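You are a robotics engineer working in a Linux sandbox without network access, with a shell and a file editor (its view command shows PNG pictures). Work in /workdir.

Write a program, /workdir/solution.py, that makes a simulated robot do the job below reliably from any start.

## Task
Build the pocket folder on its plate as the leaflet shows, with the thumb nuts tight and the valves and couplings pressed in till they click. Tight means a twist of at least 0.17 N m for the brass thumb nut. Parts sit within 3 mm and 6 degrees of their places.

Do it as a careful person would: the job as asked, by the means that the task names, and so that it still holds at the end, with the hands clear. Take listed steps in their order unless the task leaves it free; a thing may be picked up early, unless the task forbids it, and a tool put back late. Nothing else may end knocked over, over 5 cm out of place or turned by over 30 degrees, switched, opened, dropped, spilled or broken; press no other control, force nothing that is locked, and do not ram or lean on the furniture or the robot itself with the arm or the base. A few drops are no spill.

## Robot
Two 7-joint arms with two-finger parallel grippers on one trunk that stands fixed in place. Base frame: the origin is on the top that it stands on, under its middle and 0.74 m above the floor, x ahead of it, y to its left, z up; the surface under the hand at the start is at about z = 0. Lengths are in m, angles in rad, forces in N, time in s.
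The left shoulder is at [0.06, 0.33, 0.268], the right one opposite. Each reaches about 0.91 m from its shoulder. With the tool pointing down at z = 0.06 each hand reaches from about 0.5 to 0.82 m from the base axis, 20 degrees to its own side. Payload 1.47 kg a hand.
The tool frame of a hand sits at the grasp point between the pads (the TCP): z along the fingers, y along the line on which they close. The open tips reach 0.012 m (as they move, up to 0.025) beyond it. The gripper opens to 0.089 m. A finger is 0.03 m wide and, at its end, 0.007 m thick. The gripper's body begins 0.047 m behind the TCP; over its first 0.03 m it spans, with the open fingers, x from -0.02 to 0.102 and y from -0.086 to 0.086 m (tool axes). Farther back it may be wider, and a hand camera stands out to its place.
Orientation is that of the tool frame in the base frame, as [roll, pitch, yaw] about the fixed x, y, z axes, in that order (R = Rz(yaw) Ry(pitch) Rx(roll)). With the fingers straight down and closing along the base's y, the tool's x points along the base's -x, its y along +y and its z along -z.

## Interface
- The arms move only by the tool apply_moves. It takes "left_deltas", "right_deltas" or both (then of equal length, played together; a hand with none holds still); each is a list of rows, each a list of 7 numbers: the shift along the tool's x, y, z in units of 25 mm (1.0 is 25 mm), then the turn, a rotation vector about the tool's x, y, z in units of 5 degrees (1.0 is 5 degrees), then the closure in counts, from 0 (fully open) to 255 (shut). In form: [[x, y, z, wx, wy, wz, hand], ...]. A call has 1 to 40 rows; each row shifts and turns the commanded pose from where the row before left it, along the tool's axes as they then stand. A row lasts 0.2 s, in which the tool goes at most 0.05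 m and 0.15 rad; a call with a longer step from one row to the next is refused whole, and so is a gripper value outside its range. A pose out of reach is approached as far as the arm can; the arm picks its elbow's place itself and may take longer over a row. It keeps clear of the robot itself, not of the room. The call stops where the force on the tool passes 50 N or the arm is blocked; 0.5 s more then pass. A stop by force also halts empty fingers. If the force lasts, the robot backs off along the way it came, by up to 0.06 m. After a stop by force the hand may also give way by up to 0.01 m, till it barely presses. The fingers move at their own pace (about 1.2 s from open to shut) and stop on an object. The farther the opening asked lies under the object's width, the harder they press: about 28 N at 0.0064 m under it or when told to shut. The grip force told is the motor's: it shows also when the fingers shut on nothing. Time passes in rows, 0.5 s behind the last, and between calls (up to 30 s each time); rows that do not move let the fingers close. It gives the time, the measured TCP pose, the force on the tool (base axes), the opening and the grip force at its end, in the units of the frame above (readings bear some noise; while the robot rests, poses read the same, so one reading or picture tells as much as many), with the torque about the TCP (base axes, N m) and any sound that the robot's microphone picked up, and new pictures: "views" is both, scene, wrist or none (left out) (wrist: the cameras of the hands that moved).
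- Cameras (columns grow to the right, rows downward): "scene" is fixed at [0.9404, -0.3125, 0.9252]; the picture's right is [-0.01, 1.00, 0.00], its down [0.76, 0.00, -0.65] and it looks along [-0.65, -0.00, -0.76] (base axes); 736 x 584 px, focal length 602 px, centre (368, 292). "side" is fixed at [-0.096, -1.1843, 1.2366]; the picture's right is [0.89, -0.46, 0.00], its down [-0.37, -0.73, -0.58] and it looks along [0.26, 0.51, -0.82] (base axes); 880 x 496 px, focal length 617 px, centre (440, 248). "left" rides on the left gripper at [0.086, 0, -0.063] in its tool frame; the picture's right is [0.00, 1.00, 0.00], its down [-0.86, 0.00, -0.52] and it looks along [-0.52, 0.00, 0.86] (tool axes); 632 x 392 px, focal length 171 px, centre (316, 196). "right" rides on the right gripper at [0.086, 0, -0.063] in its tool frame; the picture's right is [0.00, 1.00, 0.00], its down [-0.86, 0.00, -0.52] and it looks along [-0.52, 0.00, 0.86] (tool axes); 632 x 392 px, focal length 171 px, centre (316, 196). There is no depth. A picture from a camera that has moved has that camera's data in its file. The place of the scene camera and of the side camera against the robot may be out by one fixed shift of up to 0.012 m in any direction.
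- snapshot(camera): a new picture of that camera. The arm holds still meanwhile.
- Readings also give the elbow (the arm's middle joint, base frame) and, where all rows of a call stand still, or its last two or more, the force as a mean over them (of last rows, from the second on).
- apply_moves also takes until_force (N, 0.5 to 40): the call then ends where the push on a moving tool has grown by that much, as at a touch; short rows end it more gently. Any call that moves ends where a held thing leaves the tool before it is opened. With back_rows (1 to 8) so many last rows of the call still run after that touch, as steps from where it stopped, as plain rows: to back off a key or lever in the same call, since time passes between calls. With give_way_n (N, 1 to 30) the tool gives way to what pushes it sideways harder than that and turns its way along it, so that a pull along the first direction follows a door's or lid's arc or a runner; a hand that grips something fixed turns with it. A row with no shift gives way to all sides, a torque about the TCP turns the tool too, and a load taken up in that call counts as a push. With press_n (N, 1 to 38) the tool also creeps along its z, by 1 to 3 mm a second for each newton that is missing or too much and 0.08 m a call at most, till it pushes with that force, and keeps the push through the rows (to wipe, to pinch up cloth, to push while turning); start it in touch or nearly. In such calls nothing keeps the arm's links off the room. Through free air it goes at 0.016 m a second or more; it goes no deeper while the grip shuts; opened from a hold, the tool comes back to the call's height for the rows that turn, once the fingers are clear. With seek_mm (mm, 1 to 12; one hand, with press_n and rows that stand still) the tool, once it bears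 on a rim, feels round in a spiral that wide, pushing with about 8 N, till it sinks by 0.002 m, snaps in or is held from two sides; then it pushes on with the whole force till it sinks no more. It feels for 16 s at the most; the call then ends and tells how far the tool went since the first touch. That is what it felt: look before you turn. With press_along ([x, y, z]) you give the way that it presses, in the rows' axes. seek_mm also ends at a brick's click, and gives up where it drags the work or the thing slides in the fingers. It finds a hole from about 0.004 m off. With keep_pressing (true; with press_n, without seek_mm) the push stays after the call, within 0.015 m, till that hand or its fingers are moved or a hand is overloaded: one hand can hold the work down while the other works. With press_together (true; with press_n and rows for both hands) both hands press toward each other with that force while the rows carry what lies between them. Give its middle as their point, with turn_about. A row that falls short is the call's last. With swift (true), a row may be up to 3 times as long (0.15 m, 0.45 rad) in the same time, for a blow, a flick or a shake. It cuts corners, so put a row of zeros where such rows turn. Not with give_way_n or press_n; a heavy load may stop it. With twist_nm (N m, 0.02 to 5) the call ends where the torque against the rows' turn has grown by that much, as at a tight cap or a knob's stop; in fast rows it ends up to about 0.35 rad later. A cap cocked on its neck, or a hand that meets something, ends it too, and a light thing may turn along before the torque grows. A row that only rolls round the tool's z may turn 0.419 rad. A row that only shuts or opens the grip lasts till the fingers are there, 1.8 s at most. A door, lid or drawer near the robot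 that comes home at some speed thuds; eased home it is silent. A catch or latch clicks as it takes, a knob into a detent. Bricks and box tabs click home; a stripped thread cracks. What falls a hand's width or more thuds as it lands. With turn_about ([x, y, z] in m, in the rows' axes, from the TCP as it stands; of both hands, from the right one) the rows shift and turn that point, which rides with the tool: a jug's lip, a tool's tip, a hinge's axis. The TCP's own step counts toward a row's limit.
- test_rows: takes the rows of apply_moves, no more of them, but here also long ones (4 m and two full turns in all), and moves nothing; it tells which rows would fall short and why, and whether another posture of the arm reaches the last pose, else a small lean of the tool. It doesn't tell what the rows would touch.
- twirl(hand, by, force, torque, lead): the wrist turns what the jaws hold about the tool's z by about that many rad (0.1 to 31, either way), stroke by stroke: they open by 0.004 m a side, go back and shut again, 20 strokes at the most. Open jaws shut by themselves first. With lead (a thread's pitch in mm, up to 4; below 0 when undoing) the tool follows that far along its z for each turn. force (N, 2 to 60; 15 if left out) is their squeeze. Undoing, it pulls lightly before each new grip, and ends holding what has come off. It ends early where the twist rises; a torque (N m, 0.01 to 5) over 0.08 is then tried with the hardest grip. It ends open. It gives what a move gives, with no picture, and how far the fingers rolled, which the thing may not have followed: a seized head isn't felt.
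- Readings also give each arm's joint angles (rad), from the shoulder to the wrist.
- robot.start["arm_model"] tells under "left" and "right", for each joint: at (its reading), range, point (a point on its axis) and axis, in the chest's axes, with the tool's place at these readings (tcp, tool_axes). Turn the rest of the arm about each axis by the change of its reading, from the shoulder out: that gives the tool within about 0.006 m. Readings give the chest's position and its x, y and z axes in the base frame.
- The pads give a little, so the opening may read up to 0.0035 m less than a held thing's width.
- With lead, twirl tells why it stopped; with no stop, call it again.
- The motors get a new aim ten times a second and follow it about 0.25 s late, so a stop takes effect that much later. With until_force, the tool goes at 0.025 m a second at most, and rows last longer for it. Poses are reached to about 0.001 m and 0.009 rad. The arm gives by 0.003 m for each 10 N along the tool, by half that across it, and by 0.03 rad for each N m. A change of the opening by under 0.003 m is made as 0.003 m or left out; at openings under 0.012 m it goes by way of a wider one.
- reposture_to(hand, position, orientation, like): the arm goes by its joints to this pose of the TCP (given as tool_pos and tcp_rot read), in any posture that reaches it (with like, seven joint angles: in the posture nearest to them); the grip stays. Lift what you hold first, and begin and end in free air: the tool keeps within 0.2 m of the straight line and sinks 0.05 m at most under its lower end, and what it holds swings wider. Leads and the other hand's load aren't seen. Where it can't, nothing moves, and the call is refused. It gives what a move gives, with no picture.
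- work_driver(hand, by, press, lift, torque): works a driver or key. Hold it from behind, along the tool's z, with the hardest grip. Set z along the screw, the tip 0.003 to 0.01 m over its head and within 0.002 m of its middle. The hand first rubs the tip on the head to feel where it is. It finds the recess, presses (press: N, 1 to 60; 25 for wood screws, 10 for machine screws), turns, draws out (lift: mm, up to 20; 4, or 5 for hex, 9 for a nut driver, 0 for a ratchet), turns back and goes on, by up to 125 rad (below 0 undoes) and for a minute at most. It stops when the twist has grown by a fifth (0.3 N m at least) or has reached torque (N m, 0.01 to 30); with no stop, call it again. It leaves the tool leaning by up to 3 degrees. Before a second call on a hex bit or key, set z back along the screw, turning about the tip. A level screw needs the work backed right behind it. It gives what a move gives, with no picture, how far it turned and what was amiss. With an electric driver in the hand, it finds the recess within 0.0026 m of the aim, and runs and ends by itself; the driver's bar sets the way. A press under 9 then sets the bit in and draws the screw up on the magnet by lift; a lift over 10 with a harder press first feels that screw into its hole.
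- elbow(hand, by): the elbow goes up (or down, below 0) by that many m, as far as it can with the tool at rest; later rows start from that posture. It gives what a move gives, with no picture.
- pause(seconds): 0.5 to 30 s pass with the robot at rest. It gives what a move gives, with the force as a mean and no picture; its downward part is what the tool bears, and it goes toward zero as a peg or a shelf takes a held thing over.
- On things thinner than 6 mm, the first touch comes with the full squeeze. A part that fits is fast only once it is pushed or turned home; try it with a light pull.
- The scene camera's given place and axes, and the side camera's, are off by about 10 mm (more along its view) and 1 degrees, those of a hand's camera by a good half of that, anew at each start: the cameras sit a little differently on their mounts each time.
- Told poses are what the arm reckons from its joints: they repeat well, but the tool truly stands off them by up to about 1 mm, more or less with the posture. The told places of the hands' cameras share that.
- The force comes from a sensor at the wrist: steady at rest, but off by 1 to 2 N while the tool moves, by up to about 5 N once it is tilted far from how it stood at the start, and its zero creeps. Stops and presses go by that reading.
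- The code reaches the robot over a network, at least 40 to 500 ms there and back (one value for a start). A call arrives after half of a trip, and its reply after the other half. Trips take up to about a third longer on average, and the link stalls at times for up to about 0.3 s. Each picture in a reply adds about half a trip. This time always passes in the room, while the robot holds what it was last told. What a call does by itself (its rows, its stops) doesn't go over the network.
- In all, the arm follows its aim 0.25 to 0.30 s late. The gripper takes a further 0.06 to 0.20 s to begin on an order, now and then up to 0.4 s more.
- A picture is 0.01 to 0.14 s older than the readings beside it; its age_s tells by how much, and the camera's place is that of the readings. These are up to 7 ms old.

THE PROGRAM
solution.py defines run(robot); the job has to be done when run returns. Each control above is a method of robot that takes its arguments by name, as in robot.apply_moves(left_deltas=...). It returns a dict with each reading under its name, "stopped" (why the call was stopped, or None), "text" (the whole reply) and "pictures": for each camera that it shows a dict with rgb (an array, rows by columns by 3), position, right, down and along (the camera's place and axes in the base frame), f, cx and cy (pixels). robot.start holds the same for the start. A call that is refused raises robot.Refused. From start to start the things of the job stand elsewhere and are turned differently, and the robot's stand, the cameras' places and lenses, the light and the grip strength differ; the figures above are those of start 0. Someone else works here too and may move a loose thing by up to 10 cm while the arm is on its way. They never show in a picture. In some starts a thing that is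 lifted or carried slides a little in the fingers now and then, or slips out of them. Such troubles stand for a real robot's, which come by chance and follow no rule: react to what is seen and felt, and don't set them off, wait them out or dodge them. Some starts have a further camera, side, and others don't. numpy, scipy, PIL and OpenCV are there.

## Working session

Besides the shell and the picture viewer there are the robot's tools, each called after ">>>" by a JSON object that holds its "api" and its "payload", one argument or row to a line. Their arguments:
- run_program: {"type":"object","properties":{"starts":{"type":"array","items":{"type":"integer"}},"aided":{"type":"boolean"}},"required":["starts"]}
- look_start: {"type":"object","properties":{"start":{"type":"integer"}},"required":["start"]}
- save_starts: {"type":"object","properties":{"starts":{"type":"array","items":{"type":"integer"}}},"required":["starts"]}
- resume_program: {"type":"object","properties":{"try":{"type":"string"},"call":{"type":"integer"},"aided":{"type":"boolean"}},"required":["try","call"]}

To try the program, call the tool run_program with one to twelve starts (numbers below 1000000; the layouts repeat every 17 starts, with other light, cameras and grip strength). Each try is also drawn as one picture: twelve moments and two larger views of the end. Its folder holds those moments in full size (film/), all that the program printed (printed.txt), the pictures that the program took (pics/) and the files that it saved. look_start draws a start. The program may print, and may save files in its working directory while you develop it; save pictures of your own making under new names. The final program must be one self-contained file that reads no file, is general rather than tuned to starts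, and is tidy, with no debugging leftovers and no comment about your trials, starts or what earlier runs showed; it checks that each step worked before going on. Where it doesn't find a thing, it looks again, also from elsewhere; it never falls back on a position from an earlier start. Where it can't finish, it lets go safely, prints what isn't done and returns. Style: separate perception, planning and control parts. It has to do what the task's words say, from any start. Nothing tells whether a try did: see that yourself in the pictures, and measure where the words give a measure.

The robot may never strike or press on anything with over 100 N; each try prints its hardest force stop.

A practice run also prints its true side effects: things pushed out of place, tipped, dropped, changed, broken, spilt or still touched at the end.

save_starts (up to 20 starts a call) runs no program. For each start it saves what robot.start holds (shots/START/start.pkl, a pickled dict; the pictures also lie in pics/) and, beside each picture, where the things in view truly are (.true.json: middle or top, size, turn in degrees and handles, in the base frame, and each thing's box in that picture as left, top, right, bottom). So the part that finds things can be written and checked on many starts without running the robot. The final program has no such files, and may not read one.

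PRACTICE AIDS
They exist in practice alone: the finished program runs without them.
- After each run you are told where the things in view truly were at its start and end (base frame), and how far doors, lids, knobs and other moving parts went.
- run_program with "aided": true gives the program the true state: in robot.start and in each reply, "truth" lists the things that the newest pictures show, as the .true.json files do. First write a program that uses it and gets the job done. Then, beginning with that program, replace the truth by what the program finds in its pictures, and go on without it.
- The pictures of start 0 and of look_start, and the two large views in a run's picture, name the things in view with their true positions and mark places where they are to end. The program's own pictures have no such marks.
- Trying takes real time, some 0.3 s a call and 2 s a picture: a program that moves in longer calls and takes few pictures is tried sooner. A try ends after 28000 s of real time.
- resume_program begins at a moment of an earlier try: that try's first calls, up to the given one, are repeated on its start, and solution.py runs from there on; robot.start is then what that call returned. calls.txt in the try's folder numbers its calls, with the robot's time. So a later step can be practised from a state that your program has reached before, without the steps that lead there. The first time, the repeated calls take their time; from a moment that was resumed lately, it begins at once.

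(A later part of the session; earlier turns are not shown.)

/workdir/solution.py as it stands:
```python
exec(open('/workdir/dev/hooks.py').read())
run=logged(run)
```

```bash
cd /workdir && for s in 197 193 192 194; do echo == $s; grep -c "heard: snap" runs/052_start$s/log.txt; grep -B1 "heard: snap" runs/052_start$s/log.txt | grep -v "^--" | sed 's/ T \[.*\] w/ w/' | cut -c1-150 | awk 'NR%2==1{a=$0;next}{print a; }' ; done; cp bak/solution21.py solution.py; python -c "import solution"
```

```text
== 197
6
716 1534s l apply push<_plug_in<_install [307.3 196.3  73.2] F [-0.9, 1.3, 14.3] w 0.0136
762 1618s l apply push<_plug_in<_install [210.7 144.7  74.1] F [2.0, -1.5, 19.4] w 0.0136
892 1858s r apply push<_press_home<_plug_in [192.6  45.5  88.4] F [0.1, 0.5, 21.9] w 0.0108
943 1950s l apply push<_plug_in<_install [325.   -8.7  73.7] F [-0.9, -0.1, 19.1] w 0.0136
1003 2060s r apply push<_plug_in<_install [379.9 120.1  66.2] F [0.4, 1.9, 17.0] w 0.018
1058 2162s l apply push<_plug_in<_install [379.8  79.6  64.9] F [2.9, -3.9, 12.8] w 0.0176
== 193
6
878 1843s l apply push<_plug_in<_install [375.  407.5  73. ] F [-1.1, 0.0, 13.0] w 0.0137
966 2008s l apply push<_plug_in<_install [259.8 345.   73.8] F [-1.4, -1.9, 15.7] w 0.0137
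1198 2507s l apply push<_plug_in<_install [262.1 238.3  73.6] F [-2.1, 1.1, 21.8] w 0.0137
1250 2595s l apply push<_plug_in<_install [374.9 191.9  73. ] F [1.2, -0.1, 22.1] w 0.0139
1336 2751s l apply push<_press_home<_plug_in [448.8 319.9  86.6] F [0.3, -0.3, 14.5] w 0.01
1401 2863s l apply push<_press_home<_plug_in [448.2 279.6  87.5] F [-1.4, -0.1, 2.6] w 0.01
== 192
6
924 1840s r apply push<_plug_in<_install [ 371.4 -196.6   71.7] F [-0.4, 1.2, 8.3] w 0.0135
974 1925s r apply push<_plug_in<_install [ 260.3 -254.6   72.1] F [2.7, 0.0, 14.7] w 0.0135
1053 2052s r apply push<_press_home<_plug_in [ 242.2 -354.8   90.2] F [0.8, -0.2, 24.1] w 0.0108
1193 2312s r apply push<_plug_in<_install [ 372.5 -404.1   71.6] F [-2.8, 2.1, 11.0] w 0.0141
1319 2519s r apply push<_press_home<_plug_in [ 449.3 -279.8   85.4] F [-1.5, 1.7, 24.8] w 0.0099
1352 2575s r apply push<_plug_in<_install [ 430.7 -318.2   67.2] F [0.5, -1.8, 15.9] w 0.018
== 194
6
688 1480s l apply push<_plug_in<_install [374.5 407.   74. ] F [-1.6, -1.1, 15.7] w 0.0136
796 1706s l apply push<_plug_in<_install [260.5 343.9  73.8] F [-2.6, -2.8, 8.4] w 0.0136
883 1869s r apply push<_press_home<_plug_in [241.  244.8  88.3] F [0.5, 2.1, 15.3] w 0.0109
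960 2010s l apply push<_press_home<_plug_in [356.1 182.   88.1] F [-1.0, -0.1, 24.4] w 0.0109
1043 2163s l apply push<_press_home<_plug_in [449.5 319.5  84.8] F [-1.4, 0.1, 23.8] w 0.0101
1124 2311s l apply push<_press_home<_plug_in [450.7 279.4  84.6] F [-0.9, 0.8, 28.9] w 0.0101
```

>>> {"api": "run_program", "payload": {
  "starts": [204,205,206,207,208,209,210,211,212,213,214,215]
}}

```text
start 204: the program ran to its end; ended at 2054 s after 1039 calls; force stops 0; side effects: none; picture: runs/053_start204/film.png
truly, at the start (base frame, m): pocket template middle [0.391, 0.017, 0.013], turned 21.0 degrees; long folding bar middle [0.064, -0.148, 0.014], turned -103.0 degrees; air cylinder middle [0.233, -0.559, 0.015], turned -174.0 degrees; short folding bar middle [0.255, 0.103, 0.014], turned -95.0 degrees; air cylinder middle [0.117, -0.537, 0.015], turned -94.0 degrees; short folding bar middle [0.119, 0.012, 0.014], turned 76.0 degrees; air cylinder middle [0.337, -0.756, 0.015], turned -90.0 degrees; long folding bar middle [0.225, -0.017, 0.014], turned 122.0 degrees; air cylinder middle [0.123, -0.838, 0.015], turned 15.0 degrees; air manifold middle [0.428, 0.191, 0.011], turned 0.0 degrees; brass thumb nut middle [0.113, -0.406, 0.007], turned 101.0 degrees; throttle valve middle [0.524, -0.49, 0.007], turned 128.0 degrees; brass thumb nut middle [0.418, -0.721, 0.007], turned 70.0 degrees; throttle valve middle [0.132, -0.627, 0.007], turned -134.0 degrees; brass thumb nut middle [0.31, -0.632, 0.007], turned 118.0 degrees; throttle valve middle [0.152, -0.763, 0.007], turned -122.0 degrees
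truly, at the end (base frame, m): pocket template middle [0.344, -0.301, 0.027], turned -90.0 degrees; long folding bar middle [0.358, -0.381, 0.028], turned 177.0 degrees; air cylinder middle [0.24, -0.356, 0.029], turned 116.0 degrees; short folding bar middle [0.274, -0.262, 0.028], turned 63.0 degrees; air cylinder middle [0.356, -0.419, 0.029], turned 177.0 degrees; short folding bar middle [0.274, -0.338, 0.028], turned 117.0 degrees; air cylinder middle [0.356, -0.181, 0.029], turned 3.0 degrees; long folding bar middle [0.358, -0.22, 0.028], turned 3.0 degrees; air cylinder middle [0.239, -0.244, 0.029], turned 63.0 degrees; air manifold middle [0.448, -0.3, 0.025], turned -90.0 degrees; brass thumb nut middle [0.354, -0.45, 0.051], turned -169.0 degrees; throttle valve middle [0.356, -0.416, 0.051], turned 38.0 degrees; brass thumb nut middle [0.212, -0.231, 0.051], turned 7.0 degrees; throttle valve middle [0.356, -0.183, 0.051], turned -43.0 degrees; brass thumb nut middle [0.354, -0.15, 0.051], turned 177.0 degrees; throttle valve middle [0.241, -0.245, 0.051], turned -36.0 degrees
The folder is built.

start 205: the program ran to its end; ended at 1913 s after 1101 calls; force stops 0; side effects: none; picture: runs/053_start205/film.png
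truly, at the start (base frame, m): pocket template middle [0.371, -0.018, 0.013], turned 40.0 degrees; long folding bar middle [0.197, -0.022, 0.014], turned 137.0 degrees; air cylinder middle [0.183, -0.839, 0.015], turned 16.0 degrees; short folding bar middle [0.165, 0.079, 0.014], turned -20.0 degrees; air cylinder middle [0.353, -0.802, 0.015], turned 101.0 degrees; short folding bar middle [0.109, -0.221, 0.014], turned -40.0 degrees; air cylinder middle [0.143, -0.464, 0.015], turned 81.0 degrees; long folding bar middle [0.441, 0.239, 0.014], turned -95.0 degrees; air cylinder middle [0.539, -0.723, 0.015], turned 77.0 degrees; air manifold middle [0.319, 0.148, 0.011], turned 39.0 degrees; brass thumb nut middle [0.518, -0.478, 0.007], turned 23.0 degrees; throttle valve middle [0.145, -0.616, 0.007], turned -56.0 degrees; brass thumb nut middle [0.233, -0.53, 0.007], turned -47.0 degrees; throttle valve middle [0.328, -0.588, 0.007], turned 69.0 degrees; brass thumb nut middle [0.215, -0.638, 0.007], turned 49.0 degrees; throttle valve middle [0.548, -0.609, 0.007], turned -46.0 degrees
truly, at the end (base frame, m): pocket template middle [0.344, -0.3, 0.027], turned -91.0 degrees; long folding bar middle [0.359, -0.219, 0.028], turned 3.0 degrees; air cylinder middle [0.24, -0.356, 0.029], turned 117.0 degrees; short folding bar middle [0.274, -0.262, 0.028], turned 63.0 degrees; air cylinder middle [0.357, -0.18, 0.029], turned 4.0 degrees; short folding bar middle [0.274, -0.338, 0.028], turned 116.0 degrees; air cylinder middle [0.357, -0.419, 0.029], turned 176.0 degrees; long folding bar middle [0.359, -0.381, 0.028], turned 177.0 degrees; air cylinder middle [0.24, -0.244, 0.029], turned 63.0 degrees; air manifold middle [0.45, -0.299, 0.025], turned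 -90.0 degrees; brass thumb nut middle [0.354, -0.45, 0.051], turned 73.0 degrees; throttle valve middle [0.357, -0.182, 0.051], turned -28.0 degrees; brass thumb nut middle [0.354, -0.15, 0.051], turned 67.0 degrees; throttle valve middle [0.357, -0.416, 0.051], turned 35.0 degrees; brass thumb nut middle [0.212, -0.369, 0.051], turned -49.0 degrees; throttle valve middle [0.242, -0.354, 0.051], turned 18.0 degrees
red coupling: it gives way sideways instead of going in
green coupling: it has been laid down and must be looked at anew
The folder is built.

start 206: the program ran to its end; ended at 2630 s after 1322 calls; force stops 0; side effects: none; picture: runs/053_start206/film.png
truly, at the start (base frame, m): pocket template middle [0.642, 0.349, 0.013], turned -8.0 degrees; long folding bar middle [0.487, 0.434, 0.014], turned -86.0 degrees; air cylinder middle [0.179, 0.319, 0.015], turned 140.0 degrees; short folding bar middle [0.585, 0.479, 0.014], turned -152.0 degrees; air cylinder middle [0.154, 0.078, 0.015], turned 43.0 degrees; short folding bar middle [0.239, 0.469, 0.014], turned 40.0 degrees; air cylinder middle [-0.169, 0.029, 0.015], turned -132.0 degrees; long folding bar middle [0.316, 0.587, 0.014], turned -119.0 degrees; air cylinder middle [0.002, 0.167, 0.015], turned -125.0 degrees; air manifold middle [0.524, 0.614, 0.011], turned -38.0 degrees; brass thumb nut middle [0.051, -0.067, 0.007], turned -167.0 degrees; throttle valve middle [0.147, -0.002, 0.007], turned -68.0 degrees; brass thumb nut middle [0.117, -0.034, 0.007], turned -145.0 degrees; throttle valve middle [-0.037, -0.105, 0.007], turned -128.0 degrees; brass thumb nut middle [0.098, 0.251, 0.007], turned -43.0 degrees; throttle valve middle [0.207, 0.006, 0.007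], turned -25.0 degrees
truly, at the end (base frame, m): pocket template middle [0.384, 0.18, 0.027], turned -135.0 degrees; long folding bar middle [0.452, 0.228, 0.028], turned -42.0 degrees; air cylinder middle [0.309, 0.088, 0.029], turned 132.0 degrees; short folding bar middle [0.362, 0.257, 0.028], turned 18.0 degrees; air cylinder middle [0.478, 0.257, 0.029], turned -42.0 degrees; short folding bar middle [0.308, 0.203, 0.028], turned 72.0 degrees; air cylinder middle [0.272, 0.215, 0.029], turned 72.0 degrees; long folding bar middle [0.337, 0.113, 0.028], turned 132.0 degrees; air cylinder middle [0.349, 0.295, 0.029], turned 18.0 degrees; air manifold middle [0.459, 0.107, 0.025], turned -135.0 degrees; brass thumb nut middle [0.243, 0.226, 0.051], turned -162.0 degrees; throttle valve middle [0.273, 0.215, 0.052], turned -43.0 degrees; brass thumb nut middle [0.34, 0.323, 0.051], turned -102.0 degrees; throttle valve middle [0.311, 0.089, 0.051], turned 11.0 degrees; brass thumb nut middle [0.286, 0.068, 0.051], turned -67.0 degrees; throttle valve middle [0.35, 0.292, 0.051], turned -47.0 degrees
short bar: the short bar slipped out of the fingers
short bar: the short bar slipped out of the fingers
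cylinder: the cylinder slipped out of the fingers
cylinder: the cylinder slipped out of the fingers
cylinder: it doesn't lie where it was seen
cylinder: the cylinder slipped out of the fingers
thumb nut: the left hand fell short of its goal
thumb nut: the left hand fell short of its goal
The folder is built.

start 207: the program ran to its end; ended at 2906 s after 1370 calls; force stops 1, the hardest at 52 N; side effects: none; picture: runs/053_start207/film.png
truly, at the start (base frame, m): pocket template middle [0.564, 0.542, 0.013], turned 70.0 degrees; long folding bar middle [0.029, 0.591, 0.014], turned -89.0 degrees; air cylinder middle [0.206, -0.118, 0.015], turned -65.0 degrees; short folding bar middle [0.225, 0.596, 0.014], turned -107.0 degrees; air cylinder middle [0.253, -0.289, 0.015], turned -13.0 degrees; short folding bar middle [0.003, 0.432, 0.014], turned -132.0 degrees; air cylinder middle [0.403, -0.308, 0.015], turned 141.0 degrees; long folding bar middle [0.384, 0.512, 0.014], turned -20.0 degrees; air cylinder middle [0.568, -0.088, 0.015], turned 95.0 degrees; air manifold middle [0.328, 0.692, 0.011], turned -161.0 degrees; brass thumb nut middle [0.196, -0.236, 0.007], turned 167.0 degrees; throttle valve middle [0.354, -0.213, 0.007], turned -57.0 degrees; brass thumb nut middle [0.183, -0.041, 0.007], turned -113.0 degrees; throttle valve middle [0.439, -0.015, 0.007], turned -6.0 degrees; brass thumb nut middle [0.086, 0.028, 0.007], turned 16.0 degrees; throttle valve middle [0.296, -0.204, 0.007], turned 145.0 degrees
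truly, at the end (base frame, m): pocket template middle [0.345, 0.199, 0.027], turned -90.0 degrees; long folding bar middle [0.358, 0.119, 0.028], turned 177.0 degrees; air cylinder middle [0.357, 0.319, 0.029], turned 3.0 degrees; short folding bar middle [0.274, 0.238, 0.028], turned 63.0 degrees; air cylinder middle [0.356, 0.08, 0.029], turned 177.0 degrees; short folding bar middle [0.274, 0.162, 0.028], turned 116.0 degrees; air cylinder middle [0.24, 0.145, 0.029], turned 117.0 degrees; long folding bar middle [0.358, 0.28, 0.028], turned 3.0 degrees; air cylinder middle [0.24, 0.256, 0.029], turned 63.0 degrees; air manifold middle [0.449, 0.201, 0.025], turned -90.0 degrees; brass thumb nut middle [0.212, 0.131, 0.051], turned 9.0 degrees; throttle valve middle [0.357, 0.317, 0.051], turned -86.0 degrees; brass thumb nut middle [0.212, 0.269, 0.051], turned 154.0 degrees; throttle valve middle [0.357, 0.082, 0.051], turned 36.0 degrees; brass thumb nut middle [0.354, 0.05, 0.051], turned 104.0 degrees; throttle valve middle [0.242, 0.255, 0.051], turned -18.0 degrees
thumb nut: the fingers shut to 16.5 mm, not 23.5 mm
valve: it lies otherwise than it seemed
valve: it lies otherwise than it seemed
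valve: it lies otherwise than it seemed
The folder is built.

start 208: the program ran to its end; ended at 3645 s after 1762 calls; force stops 0; side effects: none; picture: runs/053_start208/film.png
truly, at the start (base frame, m): pocket template middle [0.447, 0.594, 0.013], turned -159.0 degrees; long folding bar middle [0.094, 0.476, 0.014], turned -98.0 degrees; air cylinder middle [0.215, -0.061, 0.015], turned 91.0 degrees; short folding bar middle [0.099, 0.652, 0.014], turned -27.0 degrees; air cylinder middle [0.501, 0.212, 0.015], turned -94.0 degrees; short folding bar middle [0.311, 0.802, 0.014], turned -173.0 degrees; air cylinder middle [0.278, 0.089, 0.015], turned 120.0 degrees; long folding bar middle [0.213, 0.71, 0.014], turned -95.0 degrees; air cylinder middle [0.474, -0.178, 0.015], turned -170.0 degrees; air manifold middle [0.472, 0.791, 0.011], turned -99.0 degrees; brass thumb nut middle [0.088, -0.115, 0.007], turned 16.0 degrees; throttle valve middle [0.609, 0.031, 0.007], turned -74.0 degrees; brass thumb nut middle [0.131, 0.166, 0.007], turned -114.0 degrees; throttle valve middle [0.518, 0.159, 0.007], turned -167.0 degrees; brass thumb nut middle [0.176, -0.229, 0.007], turned 152.0 degrees; throttle valve middle [0.155, 0.024, 0.007], turned -110.0 degrees
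truly, at the end (base frame, m): pocket template middle [0.344, 0.301, 0.027], turned -90.0 degrees; long folding bar middle [0.358, 0.219, 0.028], turned 177.0 degrees; air cylinder middle [0.356, 0.419, 0.029], turned 3.0 degrees; short folding bar middle [0.274, 0.337, 0.028], turned 63.0 degrees; air cylinder middle [0.24, 0.355, 0.029], turned 63.0 degrees; short folding bar middle [0.273, 0.262, 0.028], turned 117.0 degrees; air cylinder middle [0.355, 0.181, 0.029], turned 177.0 degrees; long folding bar middle [0.358, 0.381, 0.028], turned 3.0 degrees; air cylinder middle [0.239, 0.245, 0.029], turned 116.0 degrees; air manifold middle [0.449, 0.3, 0.025], turned -90.0 degrees; brass thumb nut middle [0.212, 0.231, 0.051], turned 116.0 degrees; throttle valve middle [0.356, 0.183, 0.051], turned 103.0 degrees; brass thumb nut middle [0.354, 0.45, 0.051], turned 123.0 degrees; throttle valve middle [0.241, 0.246, 0.051], turned -10.0 degrees; brass thumb nut middle [0.354, 0.15, 0.051], turned -93.0 degrees; throttle valve middle [0.242, 0.354, 0.051], turned -34.0 degrees
short bar: the short bar slipped out of the fingers
short bar: the short bar slipped out of the fingers
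short bar: the short bar slipped out of the fingers
short bar: the left hand met something on its way
short bar: it has been laid down and must be looked at anew
cylinder: the cylinder slipped out of the fingers
cylinder: it has been laid down and must be looked at anew
cylinder: the cylinder slipped out of the fingers
cylinder: it doesn't lie where it was seen
cylinder: it lies otherwise than it seemed
cylinder: it has been laid down and must be looked at anew
cylinder: it has been laid down and must be looked at anew
valve: the valve slipped out of the fingers
no view: the right arm found no way
valve: it doesn't lie where it was seen
The folder is built.

start 209: the program ran to its end; ended at 2417 s after 1161 calls; force stops 0; side effects: none; picture: runs/053_start209/film.png
truly, at the start (base frame, m): pocket template middle [0.439, 0.035, 0.013], turned 27.0 degrees; long folding bar middle [0.091, -0.041, 0.014], turned 102.0 degrees; air cylinder middle [0.133, -0.67, 0.015], turned 22.0 degrees; short folding bar middle [0.264, 0.02, 0.014], turned 105.0 degrees; air cylinder middle [0.322, -0.57, 0.015], turned -120.0 degrees; short folding bar middle [0.103, 0.078, 0.014], turned -23.0 degrees; air cylinder middle [0.323, -0.716, 0.015], turned 162.0 degrees; long folding bar middle [0.267, 0.095, 0.014], turned 172.0 degrees; air cylinder middle [0.228, -0.85, 0.015], turned 92.0 degrees; air manifold middle [0.376, 0.204, 0.011], turned -178.0 degrees; brass thumb nut middle [0.086, -0.418, 0.007], turned -32.0 degrees; throttle valve middle [0.526, -0.586, 0.007], turned 172.0 degrees; brass thumb nut middle [0.119, -0.54, 0.007], turned -118.0 degrees; throttle valve middle [0.246, -0.781, 0.007], turned 165.0 degrees; brass thumb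 nut middle [0.149, -0.468, 0.007], turned -161.0 degrees; throttle valve middle [0.41, -0.505, 0.007], turned -117.0 degrees
truly, at the end (base frame, m): pocket template middle [0.344, -0.301, 0.027], turned -89.0 degrees; long folding bar middle [0.358, -0.381, 0.028], turned 177.0 degrees; air cylinder middle [0.356, -0.42, 0.029], turned 177.0 degrees; short folding bar middle [0.274, -0.263, 0.028], turned 64.0 degrees; air cylinder middle [0.241, -0.356, 0.029], turned 116.0 degrees; short folding bar middle [0.274, -0.338, 0.028], turned 117.0 degrees; air cylinder middle [0.355, -0.181, 0.029], turned 3.0 degrees; long folding bar middle [0.358, -0.219, 0.028], turned 4.0 degrees; air cylinder middle [0.24, -0.245, 0.029], turned 63.0 degrees; air manifold middle [0.449, -0.3, 0.025], turned -90.0 degrees; brass thumb nut middle [0.354, -0.45, 0.051], turned 77.0 degrees; throttle valve middle [0.242, -0.246, 0.051], turned 1.0 degrees; brass thumb nut middle [0.212, -0.231, 0.051], turned -11.0 degrees; throttle valve middle [0.354, -0.184, 0.051], turned -21.0 degrees; brass thumb nut middle [0.212, -0.369, 0.051], turned 102.0 degrees; throttle valve middle [0.357, -0.417, 0.052], turned 177.0 degrees
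The folder is built.

start 210: the program ran to its end; ended at 2142 s after 1050 calls; force stops 0; side effects: none; picture: runs/053_start210/film.png
truly, at the start (base frame, m): pocket template middle [0.359, 0.603, 0.013], turned 155.0 degrees; long folding bar middle [0.096, 0.576, 0.014], turned -76.0 degrees; air cylinder middle [0.308, 0.025, 0.015], turned -128.0 degrees; short folding bar middle [0.206, 0.592, 0.014], turned 160.0 degrees; air cylinder middle [0.04, -0.157, 0.015], turned 66.0 degrees; short folding bar middle [0.125, 0.781, 0.014], turned 0.0 degrees; air cylinder middle [0.29, -0.204, 0.015], turned -69.0 degrees; long folding bar middle [0.181, 0.685, 0.014], turned 157.0 degrees; air cylinder middle [0.544, -0.181, 0.015], turned -122.0 degrees; air manifold middle [0.315, 0.819, 0.011], turned -147.0 degrees; brass thumb nut middle [0.24, -0.105, 0.007], turned 140.0 degrees; throttle valve middle [0.52, 0.274, 0.007], turned -171.0 degrees; brass thumb nut middle [0.124, 0.015, 0.007], turned -6.0 degrees; throttle valve middle [0.57, -0.017, 0.007], turned 153.0 degrees; brass thumb nut middle [0.346, -0.084, 0.007], turned -76.0 degrees; throttle valve middle [0.511, 0.035, 0.007], turned -27.0 degrees
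truly, at the end (base frame, m): pocket template middle [0.345, 0.299, 0.027], turned -90.0 degrees; long folding bar middle [0.359, 0.219, 0.028], turned 177.0 degrees; air cylinder middle [0.357, 0.419, 0.029], turned 4.0 degrees; short folding bar middle [0.274, 0.262, 0.028], turned 117.0 degrees; air cylinder middle [0.239, 0.244, 0.029], turned 117.0 degrees; short folding bar middle [0.273, 0.338, 0.028], turned 63.0 degrees; air cylinder middle [0.239, 0.355, 0.029], turned 63.0 degrees; long folding bar middle [0.359, 0.381, 0.028], turned 3.0 degrees; air cylinder middle [0.357, 0.18, 0.029], turned 177.0 degrees; air manifold middle [0.448, 0.301, 0.025], turned -90.0 degrees; brass thumb nut middle [0.212, 0.231, 0.051], turned 15.0 degrees; throttle valve middle [0.241, 0.354, 0.051], turned -39.0 degrees; brass thumb nut middle [0.354, 0.15, 0.051], turned -43.0 degrees; throttle valve middle [0.241, 0.245, 0.051], turned -47.0 degrees; brass thumb nut middle [0.354, 0.45, 0.051], turned 15.0 degrees; throttle valve middle [0.356, 0.417, 0.051], turned -20.0 degrees
The folder is built.

start 211: the program ran to its end; ended at 1160 s after 504 calls; force stops 0; side effects: none; picture: runs/053_start211/film.png
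truly, at the start (base frame, m): pocket template middle [0.432, 0.645, 0.013], turned -171.0 degrees; long folding bar middle [0.19, 0.769, 0.014], turned 160.0 degrees; air cylinder middle [0.29, -0.037, 0.015], turned 106.0 degrees; short folding bar middle [0.34, 0.808, 0.014], turned -31.0 degrees; air cylinder middle [0.153, -0.207, 0.015], turned -100.0 degrees; short folding bar middle [0.292, 0.705, 0.014], turned 147.0 degrees; air cylinder middle [0.332, -0.106, 0.015], turned -102.0 degrees; long folding bar middle [0.103, 0.537, 0.014], turned -66.0 degrees; air cylinder middle [0.434, -0.142, 0.015], turned 172.0 degrees; air manifold middle [0.29, 0.589, 0.011], turned 93.0 degrees; brass thumb nut middle [0.136, 0.182, 0.007], turned -65.0 degrees; throttle valve middle [0.075, 0.072, 0.007], turned 96.0 degrees; brass thumb nut middle [0.207, -0.149, 0.007], turned 56.0 degrees; throttle valve middle [0.314, 0.051, 0.007], turned 142.0 degrees; brass thumb nut middle [0.145, -0.093, 0.007], turned 89.0 degrees; throttle valve middle [0.045, 0.2, 0.007], turned 176.0 degrees
truly, at the end (base frame, m): pocket template middle [0.344, 0.301, 0.027], turned -90.0 degrees; long folding bar middle [0.19, 0.769, 0.014], turned 160.0 degrees; air cylinder middle [0.29, -0.037, 0.015], turned 106.0 degrees; short folding bar middle [0.34, 0.808, 0.014], turned -31.0 degrees; air cylinder middle [0.153, -0.207, 0.015], turned -100.0 degrees; short folding bar middle [0.292, 0.705, 0.014], turned 147.0 degrees; air cylinder middle [0.332, -0.106, 0.015], turned -102.0 degrees; long folding bar middle [0.358, 0.381, 0.028], turned 3.0 degrees; air cylinder middle [0.434, -0.142, 0.015], turned 172.0 degrees; air manifold middle [0.29, 0.589, 0.011], turned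 93.0 degrees; brass thumb nut middle [0.136, 0.182, 0.007], turned -65.0 degrees; throttle valve middle [0.075, 0.072, 0.007], turned 96.0 degrees; brass thumb nut middle [0.207, -0.149, 0.007], turned 56.0 degrees; throttle valve middle [0.314, 0.051, 0.007], turned 142.0 degrees; brass thumb nut middle [0.145, -0.093, 0.007], turned 89.0 degrees; throttle valve middle [0.045, 0.2, 0.007], turned 176.0 degrees
long bar: it doesn't lie where it was seen
no view: the right arm found no way
no view: the right arm found no way
Stopped: no long bar was found that can be taken.
Not done: bar 4, bar 2, bar 3, cylinder 1, cylinder 2, cylinder 3, cylinder 4, thumb nut 1, thumb nut 2, thumb nut 3, thumb nut 4, valve 1, valve 2, valve 3, valve 4, the manifold, the red coupling, the green coupling.

start 212: the program ran to its end; ended at 2376 s after 1201 calls; force stops 0; side effects: none; picture: runs/053_start212/film.png
truly, at the start (base frame, m): pocket template middle [0.471, 0.521, 0.013], turned -178.0 degrees; long folding bar middle [0.267, 0.513, 0.014], turned 0.0 degrees; air cylinder middle [0.074, 0.118, 0.015], turned 114.0 degrees; short folding bar middle [0.068, 0.46, 0.014], turned -89.0 degrees; air cylinder middle [0.256, -0.164, 0.015], turned -139.0 degrees; short folding bar middle [0.069, 0.538, 0.014], turned -70.0 degrees; air cylinder middle [0.308, -0.063, 0.015], turned -179.0 degrees; long folding bar middle [0.224, 0.599, 0.014], turned 137.0 degrees; air cylinder middle [0.512, -0.281, 0.015], turned 98.0 degrees; air manifold middle [0.423, 0.66, 0.011], turned -38.0 degrees; brass thumb nut middle [0.155, 0.292, 0.007], turned -157.0 degrees; throttle valve middle [0.373, -0.209, 0.007], turned 131.0 degrees; brass thumb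 nut middle [0.61, -0.128, 0.007], turned -31.0 degrees; throttle valve middle [0.099, -0.154, 0.007], turned 82.0 degrees; brass thumb nut middle [0.302, -0.252, 0.007], turned 173.0 degrees; throttle valve middle [0.504, 0.12, 0.007], turned -79.0 degrees
truly, at the end (base frame, m): pocket template middle [0.344, 0.2, 0.027], turned -90.0 degrees; long folding bar middle [0.357, 0.119, 0.028], turned 177.0 degrees; air cylinder middle [0.24, 0.256, 0.029], turned 63.0 degrees; short folding bar middle [0.274, 0.162, 0.028], turned 116.0 degrees; air cylinder middle [0.355, 0.08, 0.029], turned 176.0 degrees; short folding bar middle [0.274, 0.238, 0.028], turned 64.0 degrees; air cylinder middle [0.357, 0.319, 0.029], turned 3.0 degrees; long folding bar middle [0.359, 0.281, 0.028], turned 3.0 degrees; air cylinder middle [0.24, 0.145, 0.029], turned 116.0 degrees; air manifold middle [0.448, 0.201, 0.025], turned -90.0 degrees; brass thumb nut middle [0.354, 0.05, 0.051], turned -78.0 degrees; throttle valve middle [0.357, 0.318, 0.051], turned -80.0 degrees; brass thumb nut middle [0.212, 0.269, 0.051], turned 36.0 degrees; throttle valve middle [0.242, 0.254, 0.051], turned -34.0 degrees; brass thumb nut middle [0.354, 0.35, 0.051], turned -39.0 degrees; throttle valve middle [0.356, 0.082, 0.051], turned 35.0 degrees
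long bar: the long bar slipped out of the fingers
short bar: the short bar slipped out of the fingers
cylinder: the cylinder slipped out of the fingers
cylinder: the cylinder slipped out of the fingers
thumb nut: the right hand fell short of its goal
thumb nut: the right hand fell short of its goal
thumb nut: the left hand fell short of its goal
thumb nut: the left hand fell short of its goal
manifold: the manifold slipped out of the fingers
green coupling: it has been laid down and must be looked at anew
The folder is built.

start 213: the program ran to its end; ended at 2753 s after 1287 calls; force stops 0; side effects: none; picture: runs/053_start213/film.png
truly, at the start (base frame, m): pocket template middle [0.386, 0.406, 0.013], turned -171.0 degrees; long folding bar middle [0.232, 0.389, 0.014], turned 68.0 degrees; air cylinder middle [0.118, 0.035, 0.015], turned 32.0 degrees; short folding bar middle [0.527, 0.566, 0.014], turned -76.0 degrees; air cylinder middle [0.32, -0.202, 0.015], turned -174.0 degrees; short folding bar middle [0.13, 0.231, 0.014], turned 124.0 degrees; air cylinder middle [0.095, -0.133, 0.015], turned 20.0 degrees; long folding bar middle [0.047, 0.515, 0.014], turned -24.0 degrees; air cylinder middle [0.346, -0.293, 0.015], turned 110.0 degrees; air manifold middle [0.333, 0.581, 0.011], turned -11.0 degrees; brass thumb nut middle [0.545, -0.087, 0.007], turned -18.0 degrees; throttle valve middle [0.26, -0.228, 0.007], turned 69.0 degrees; brass thumb nut middle [0.29, -0.391, 0.007], turned -87.0 degrees; throttle valve middle [0.365, -0.476, 0.007], turned -76.0 degrees; brass thumb nut middle [0.177, -0.126, 0.007], turned 94.0 degrees; throttle valve middle [0.512, -0.335, 0.007], turned -33.0 degrees
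truly, at the end (base frame, m): pocket template middle [0.344, 0.1, 0.027], turned -90.0 degrees; long folding bar middle [0.358, 0.019, 0.028], turned 177.0 degrees; air cylinder middle [0.356, -0.02, 0.029], turned 177.0 degrees; short folding bar middle [0.274, 0.062, 0.028], turned 116.0 degrees; air cylinder middle [0.24, 0.155, 0.029], turned 63.0 degrees; short folding bar middle [0.274, 0.137, 0.028], turned 63.0 degrees; air cylinder middle [0.356, 0.219, 0.029], turned 3.0 degrees; long folding bar middle [0.358, 0.181, 0.028], turned 3.0 degrees; air cylinder middle [0.24, 0.045, 0.029], turned 117.0 degrees; air manifold middle [0.448, 0.1, 0.025], turned -90.0 degrees; brass thumb nut middle [0.212, 0.169, 0.051], turned 95.0 degrees; throttle valve middle [0.242, 0.154, 0.051], turned 0.0 degrees; brass thumb nut middle [0.212, 0.031, 0.051], turned -95.0 degrees; throttle valve middle [0.356, 0.217, 0.051], turned -114.0 degrees; brass thumb nut middle [0.354, 0.25, 0.051], turned -177.0 degrees; throttle valve middle [0.243, 0.046, 0.051], turned 39.0 degrees
cylinder: it doesn't lie where it was seen
valve: it has been laid down and must be looked at anew
green coupling: it has slid too far in the fingers
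The folder is built.

start 214: the program ran to its end; ended at 2963 s after 1454 calls; force stops 0; side effects: none; picture: runs/053_start214/film.png
truly, at the start (base frame, m): pocket template middle [0.466, 0.436, 0.013], turned 157.0 degrees; long folding bar middle [0.263, 0.385, 0.014], turned -53.0 degrees; air cylinder middle [0.354, -0.361, 0.015], turned -177.0 degrees; short folding bar middle [0.339, 0.599, 0.014], turned 114.0 degrees; air cylinder middle [0.054, -0.12, 0.015], turned -132.0 degrees; short folding bar middle [0.027, 0.142, 0.014], turned -23.0 degrees; air cylinder middle [0.105, -0.202, 0.015], turned 76.0 degrees; long folding bar middle [0.125, 0.462, 0.014], turned -143.0 degrees; air cylinder middle [0.228, -0.264, 0.015], turned -153.0 degrees; air manifold middle [0.24, 0.573, 0.011], turned 121.0 degrees; brass thumb nut middle [0.47, -0.036, 0.007], turned -164.0 degrees; throttle valve middle [0.474, -0.16, 0.007], turned 40.0 degrees; brass thumb nut middle [0.238, -0.129, 0.007], turned 3.0 degrees; throttle valve middle [0.375, -0.096, 0.007], turned -178.0 degrees; brass thumb nut middle [0.471, -0.091, 0.007], turned 174.0 degrees; throttle valve middle [0.175, -0.41, 0.007], turned -66.0 degrees
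truly, at the end (base frame, m): pocket template middle [0.295, 0.1, 0.027], turned -90.0 degrees; long folding bar middle [0.308, 0.181, 0.028], turned 3.0 degrees; air cylinder middle [0.306, 0.22, 0.029], turned 3.0 degrees; short folding bar middle [0.224, 0.062, 0.028], turned 116.0 degrees; air cylinder middle [0.189, 0.157, 0.029], turned 64.0 degrees; short folding bar middle [0.224, 0.139, 0.028], turned 63.0 degrees; air cylinder middle [0.305, -0.019, 0.029], turned 177.0 degrees; long folding bar middle [0.307, 0.019, 0.028], turned 177.0 degrees; air cylinder middle [0.189, 0.045, 0.029], turned 117.0 degrees; air manifold middle [0.399, 0.1, 0.025], turned -90.0 degrees; brass thumb nut middle [0.304, -0.05, 0.051], turned -156.0 degrees; throttle valve middle [0.306, 0.217, 0.051], turned -80.0 degrees; brass thumb nut middle [0.162, 0.169, 0.051], turned -52.0 degrees; throttle valve middle [0.305, -0.017, 0.051], turned 33.0 degrees; brass thumb nut middle [0.162, 0.031, 0.051], turned -164.0 degrees; throttle valve middle [0.191, 0.045, 0.051], turned -142.0 degrees
short bar: the short bar slipped out of the fingers
thumb nut: the thumb nut slipped out of the fingers
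valve: it has been laid down and must be looked at anew
valve: the valve slipped out of the fingers
valve: the valve slipped out of the fingers
valve: it lies otherwise than it seemed
valve: the valve slipped out of the fingers
valve: it doesn't lie where it was seen
valve: it doesn't lie where it was seen
valve: it lies otherwise than it seemed
valve: it is held the wrong way round
valve: the left hand fell short of its goal
valve: it doesn't lie where it was seen
The folder is built.

start 215: the program ran to its end; ended at 1997 s after 1051 calls; force stops 1, the hardest at 50 N; side effects: none; picture: runs/053_start215/film.png
truly, at the start (base frame, m): pocket template middle [0.462, 0.461, 0.013], turned 3.0 degrees; long folding bar middle [0.18, 0.505, 0.014], turned 96.0 degrees; air cylinder middle [0.117, 0.217, 0.015], turned 87.0 degrees; short folding bar middle [0.267, 0.564, 0.014], turned 134.0 degrees; air cylinder middle [0.097, -0.158, 0.015], turned 72.0 degrees; short folding bar middle [0.148, 0.384, 0.014], turned -67.0 degrees; air cylinder middle [0.489, -0.221, 0.015], turned 77.0 degrees; long folding bar middle [0.356, 0.471, 0.014], turned 83.0 degrees; air cylinder middle [0.076, 0.085, 0.015], turned -175.0 degrees; air manifold middle [0.18, 0.7, 0.011], turned -36.0 degrees; brass thumb nut middle [0.362, 0.001, 0.007], turned -14.0 degrees; throttle valve middle [0.136, -0.068, 0.007], turned -150.0 degrees; brass thumb nut middle [0.28, -0.035, 0.007], turned -170.0 degrees; throttle valve middle [0.191, -0.189, 0.007], turned 71.0 degrees; brass thumb nut middle [0.366, -0.143, 0.007], turned -86.0 degrees; throttle valve middle [0.517, 0.163, 0.007], turned -16.0 degrees
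truly, at the end (base frame, m): pocket template middle [0.345, 0.199, 0.027], turned -90.0 degrees; long folding bar middle [0.358, 0.119, 0.028], turned 176.0 degrees; air cylinder middle [0.356, 0.082, 0.029], turned 177.0 degrees; short folding bar middle [0.274, 0.238, 0.028], turned 63.0 degrees; air cylinder middle [0.24, 0.145, 0.029], turned 117.0 degrees; short folding bar middle [0.274, 0.163, 0.028], turned 117.0 degrees; air cylinder middle [0.356, 0.32, 0.029], turned 3.0 degrees; long folding bar middle [0.358, 0.281, 0.028], turned 3.0 degrees; air cylinder middle [0.239, 0.255, 0.029], turned 64.0 degrees; air manifold middle [0.449, 0.201, 0.025], turned -90.0 degrees; brass thumb nut middle [0.354, 0.05, 0.051], turned 37.0 degrees; throttle valve middle [0.241, 0.254, 0.051], turned -25.0 degrees; brass thumb nut middle [0.354, 0.35, 0.051], turned -78.0 degrees; throttle valve middle [0.356, 0.317, 0.051], turned -83.0 degrees; brass thumb nut middle [0.212, 0.269, 0.051], turned 61.0 degrees; throttle valve middle [0.243, 0.146, 0.051], turned -45.0 degrees
short bar: the fingers shut to 15.4 mm, not 22.0 mm
green coupling: it doesn't lie where it was seen
The folder is built.
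```

```bash
cd /workdir; cmp solution.py bak/solution21.py && echo same; ls runs/053_start211/pics | grep png | tr '\n' ' ' | cut -c1-1500; echo; grep -n snapshot runs/053_start211/calls.txt | awk '{print $1}' | cut -d: -f2 | tr '\n' ' '
```

```text
same
000_left.png 000_right.png 000_scene.png 000_side.png 006_left.png 012_left.png 016_left.png 020_left.png 023_left.png 027_left.png 035_right.png 039_right.png 042_right.png 046_right.png 050_right.png 054_right.png 058_right.png 065_left.png 071_left.png 077_left.png 082_left.png 086_left.png 090_left.png 093_left.png 100_left.png 110_left.png 116_left.png 124_left.png 140_left.png 146_left.png 153_left.png 163_right.png 166_right.png 170_right.png 174_right.png 178_right.png 182_right.png 186_right.png 191_right.png 195_right.png 199_right.png 202_right.png 206_right.png 210_right.png 213_right.png 217_right.png 225_left.png 228_left.png 231_left.png 234_left.png 238_left.png 241_left.png 244_left.png 251_left.png 256_left.png 260_left.png 265_left.png 268_left.png 271_left.png 275_left.png 281_right.png 285_right.png 290_right.png 293_right.png 299_left.png 303_left.png 306_left.png 309_left.png 312_left.png 315_left.png 322_right.png 325_right.png 328_right.png 332_right.png 335_right.png 342_left.png 345_left.png 348_left.png 352_left.png 355_left.png 358_left.png 365_right.png 370_right.png 373_right.png 378_right.png 381_right.png 384_right.png 387_right.png 441_right.png 445_right.png 450_right.png 455_right.png 459_right.png 462_right.png 465_right.png 469_right.png 473_right.png 477_right.png 481_right.png 486_right.png 489_right.png 492_right.png 495_right.png 499_right.png 502_right.png 505_right.png 508_right.png 511_right.png 519_right.png 529_left.png 535_right

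5 10 13 16 19 22 28 31 34 37 40 43 46 51 56 61 65 68 71 74 80 88 93 100 112 117 123 132 135 138 142 145 149 153 157 161 164 167 170 174 177 180 187 190 193 196 199 202 205 211 216 220 224 227 230 233 239 243 247 250 256 259 262 265 268 271 277 280 283 286 289 296 299 302 305 308 311 318 322 325 330 333 336 339 352 356 361 365 369 372 375 379 383 386 390 395 398 401 404 407 410 413 416 419 427 436 442 446 450 453 456 459 
```

View /workdir/runs/053_start211/film.png

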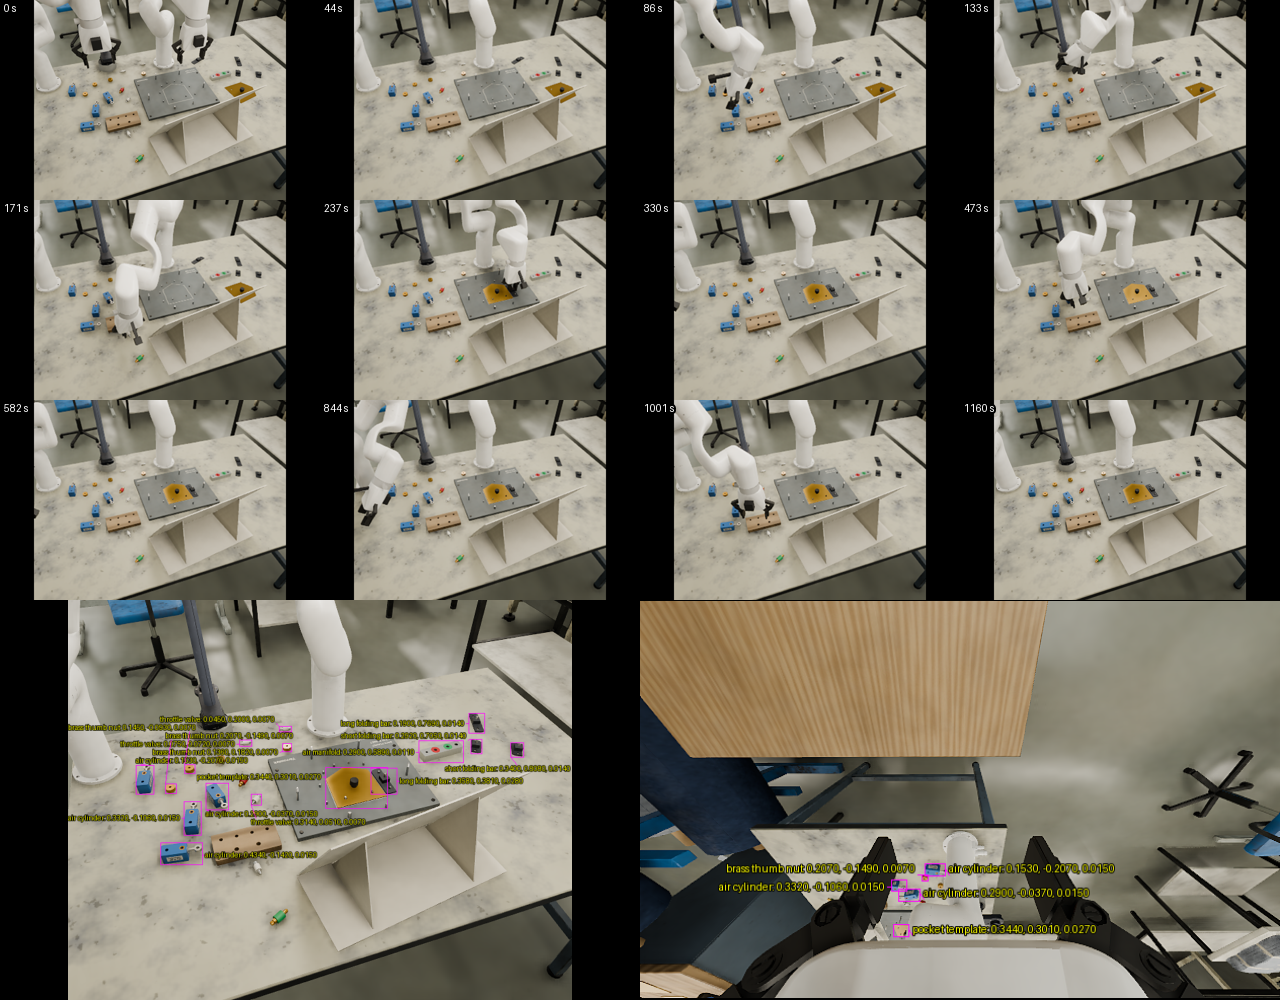

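```bash
cd /workdir && cat src/c3_scene.py
```

```text
class Scene:
    """What is known of the table: the fixtures, the loose parts and the fitted ones."""

    SURE = 6
    HALF_TABLE = (0.42, 0.68)

    def __init__(self, feet):
        self.feet = [Body(FOOT, planar(x, y, 0)) for x, y, _ in feet]
        self.feet.append(Body(MAST_FOOT, np.eye(4)))
        self.plate = self.leaflet = None
        self.loose, self.fitted, self.suspects = [], [], []
        self.ground = [place_of(foot.pose)[:2] for foot in self.feet]
        self.grid = TableGrid(0.04, 0.007)
        self.unseen = np.ones(self.grid.points.shape[:2], bool)

    @property
    def fixtures(self):
        return self.feet + [body for body in (self.plate, self.leaflet) if body] + self.fitted

    @property
    def floors(self):
        """What a fallen part may lie on; a fitted part counts once no loose one can be taken for it."""
        sought = [kind.tones for kind in KINDS if self.wanted(kind)]
        return [self.plate] + self.sure(RACK) + [
            thing for thing in self.fitted
            if thing.kind in (TEMPLATE, MANIFOLD) or not (thing.kind.is_round or thing.kind.tones in sought)]

    def bodies(self, but=None):
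        return [body for body in self.fixtures + self.loose if body is not but]

    def obstacles(self, but=None):
        room = [Body(SURROUNDINGS, self.plate.pose)] if self.plate else []
        return Boxes.joined([body.boxes for body in self.bodies(but) + self.suspects + room])

    def wanted(self, kind):
        return kind.count - sum(thing.kind is kind for thing in self.fitted)

    def at_hand(self, kind):
        """The loose things of a kind that are best borne out, no more than there can be."""
        things = [thing for thing in self.loose if thing.kind is kind]
        return sorted(things, key=lambda thing: -thing.support)[:self.wanted(kind)]

    def is_sure(self, thing):
        """Whether a thing is borne out well; a plug must have been seen from close by."""
        if thing.kind in PLUGS:
            return thing.inspected and thing.support > 5 * self.SURE
        return thing.support > self.SURE

    def sure(self, kind):
        return [thing for thing in self.at_hand(kind) if self.is_sure(thing)]

    def certain(self):
        return [thing for kind in KINDS for thing in self.at_hand(kind) if thing.support > self.SURE]

    def forget(self, thing):
        self.loose = [other for other in self.loose if other is not thing]

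    def rivals(self, thing):
        """The loose things that seem to lie in the same place as a thing."""
        return [other for other in self.loose if any(
            a.boxes.distances(carry(b.pose, b.kind.core)).min() == 0
            for a, b in ((thing, other), (other, thing)))]

    def knows_better(self, thing):
        """Whether what lies in a thing's place is borne out far better as one of another kind."""
        return any(other.kind is not thing.kind and other.evidence > thing.evidence + 0.15
                   for other in self.rivals(thing) if other in self.certain())

    def adopt(self, thing):
        """Takes in a thing that is known for certain, in place of what seemed to lie there."""
        rivals = self.rivals(thing)
        self.loose = [other for other in self.loose if other not in rivals] + [thing]
        thing.inspected, thing.support = True, max(thing.support, 10 * self.SURE)

    def observe(self, view, around=None, reach=0.16):
        """Brings the loose things up to date with a view, or with its part round a point."""
        low, high = (TableGrid.LOW, TableGrid.HIGH) if around is None \
            else (around[:2] - reach, around[:2] + reach)
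        amiss = [thing for thing in self.loose if not thing.lies_as_usual]
        found = detect(view, self.fixtures + amiss, low, high)
        for old in list(self.loose):
            if old in amiss or not ((old.middle[:2] > low).all() and (old.middle[:2] < high).all()):
                continue
            new = next((new for new in found if new.kind is old.kind
                        and length(new.anchor - old.anchor) < 15 * MM), None)
            if new:
                found.remove(new)
                self._merge(old, new)
            else:
                self._check(view, old)
        for new in found:
            rivals = [old for old in self.loose
                      if covers(view.eye, old, new) or covers(view.eye, new, old)]
            if all(new.support > old.support for old in rivals):
                self.loose = [old for old in self.loose if old not in rivals] + [new]
        solid = Boxes.joined([thing.boxes for thing in self.loose if thing.support > 10 * self.SURE])
        self.loose = [thing for thing in self.loose if thing.support > 5 * self.SURE
                      or thing.boxes.gaps(solid, MM).min() > -MM]
        self.ground += [thing.middle[:2] for thing in self.loose if thing.support > 3 * self.SURE]
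        if around is None:
            self._note_seen(view)

    def confirm(self, view, thing):
        """Measures a thing anew in a close view; tells whether it shows where it should."""
        self.observe(view, thing.middle)
        if thing not in self.loose:
            return False
        others = self.bodies(but=thing)
        evidence, pose = best_fit(view, thing.shape, [thing.pose], others=others,
                                  freedom=lying_play(thing.kind, thing.pose))
        if evidence < thing.kind.chance * (1 if thing.lies_as_usual else 0.75):
            self.forget(thing)
            return False
        thing.pose = by_its_marks([view], thing.kind, pose, others, margin=0.1)
        thing.pixel = min(thing.pixel, view.pixel_size(thing.middle))
        return True

    @staticmethod
    def _merge(old, new):
        moved = length(new.anchor - old.anchor) > 3 * new.pixel + 2 * MM
        sharper = new.pixel < 1.2 * old.pixel if new.inspected == old.inspected else new.inspected
        if sharper or (moved and new.support > 2 * Scene.SURE):
            old.pose, old.evidence, old.pixel = new.pose, new.evidence, new.pixel
            old.inspected = new.inspected or (old.inspected and not moved)
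        old.support += new.support

    def _check(self, view, old):
        """Looks whether a thing is still there, and forgets it if it plainly isn't."""
        others = self.bodies(but=old)
        outline = Outline(view, old.shape, old.pose, others)
        pixel = view.pixel_size(old.middle)
        if outline.share < 0.7 or pixel > max(1.6 * MM, old.pixel) \
                or view.slant(old.middle) > 52 * DEG:
            return
        new = recognise(view, old.kind, [old.pose], old.kind.tones, others)
        if new:
            self._merge(old, new)
        elif outline.evidence() < 0.4 * old.kind.chance and pixel < max(1.2 * old.pixel, 1.25 * MM) \
                or pixel < 0.6 * old.pixel:
            self.loose.remove(old)
        else:
            old.support = old.support / 2 - 2
            if old.support < 0:
                self.loose.remove(old)

    def is_open_table(self, point):
        """Whether a point lies within the arms' reach and clear of the robot's own feet."""
        gaps = Boxes.joined([foot.boxes for foot in self.feet]).distances(point[None])
        return gaps.min() > 0.015 and min(length(point - foot.middle) for foot in self.feet) < 0.72

    def forget_seen(self):
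        self.unseen[:] = True

    def _note_seen(self, view):
        points = self.grid.points.reshape(-1, 3).astype(float)
        seen = view.shows(points) & (view.pixel_size(points) < 1.8 * MM) \
            & (view.slant(points) < 52 * DEG)
        for body in self.feet + [self.leaflet]:
            seen &= ~body.hides(view.eye, points)
        self.unseen &= ~seen.reshape(self.unseen.shape)

    def next_spot(self, centre, radius, side_sign):
        """Where most of the table round a centre is still unseen, or None."""
        points = self.grid.points
        away = length(points[..., :2] - centre[:2])
        behind = carry(inverse(self.leaflet.pose), points)
        on_table = (np.abs(carry(inverse(self.plate.pose), points))[..., :2] < self.HALF_TABLE).all(-1)
        likely = on_table * np.exp(-(away / radius) ** 2) \
            * ((behind[..., 0] < 0) | (np.abs(behind[..., 1]) > 0.22))
        gain = ndimage.gaussian_filter(likely * self.unseen, 2.5, mode="constant") * self.unseen
        if gain.max() < 0.02:
            return None
        gain[points[..., 1] * side_sign < -0.1] *= 0.3
        spot = points.reshape(-1, 3)[gain.argmax()].astype(float)
        self.unseen &= length(points - spot) > 0.09
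        return spot

    def free_spots(self, but=None):
        """Places on the table with the free room round each."""
        points = self.grid.points.reshape(-1, 3).astype(float)
        ground = np.vstack(self.ground + [carry(self.plate.pose, PLATE.corners)[:, :2]])
        points = points[Delaunay(ground).find_simplex(points[:, :2]) >= 0]
        return points * (1, 1, 0), self.obstacles(but).distances(points).min(0)
```

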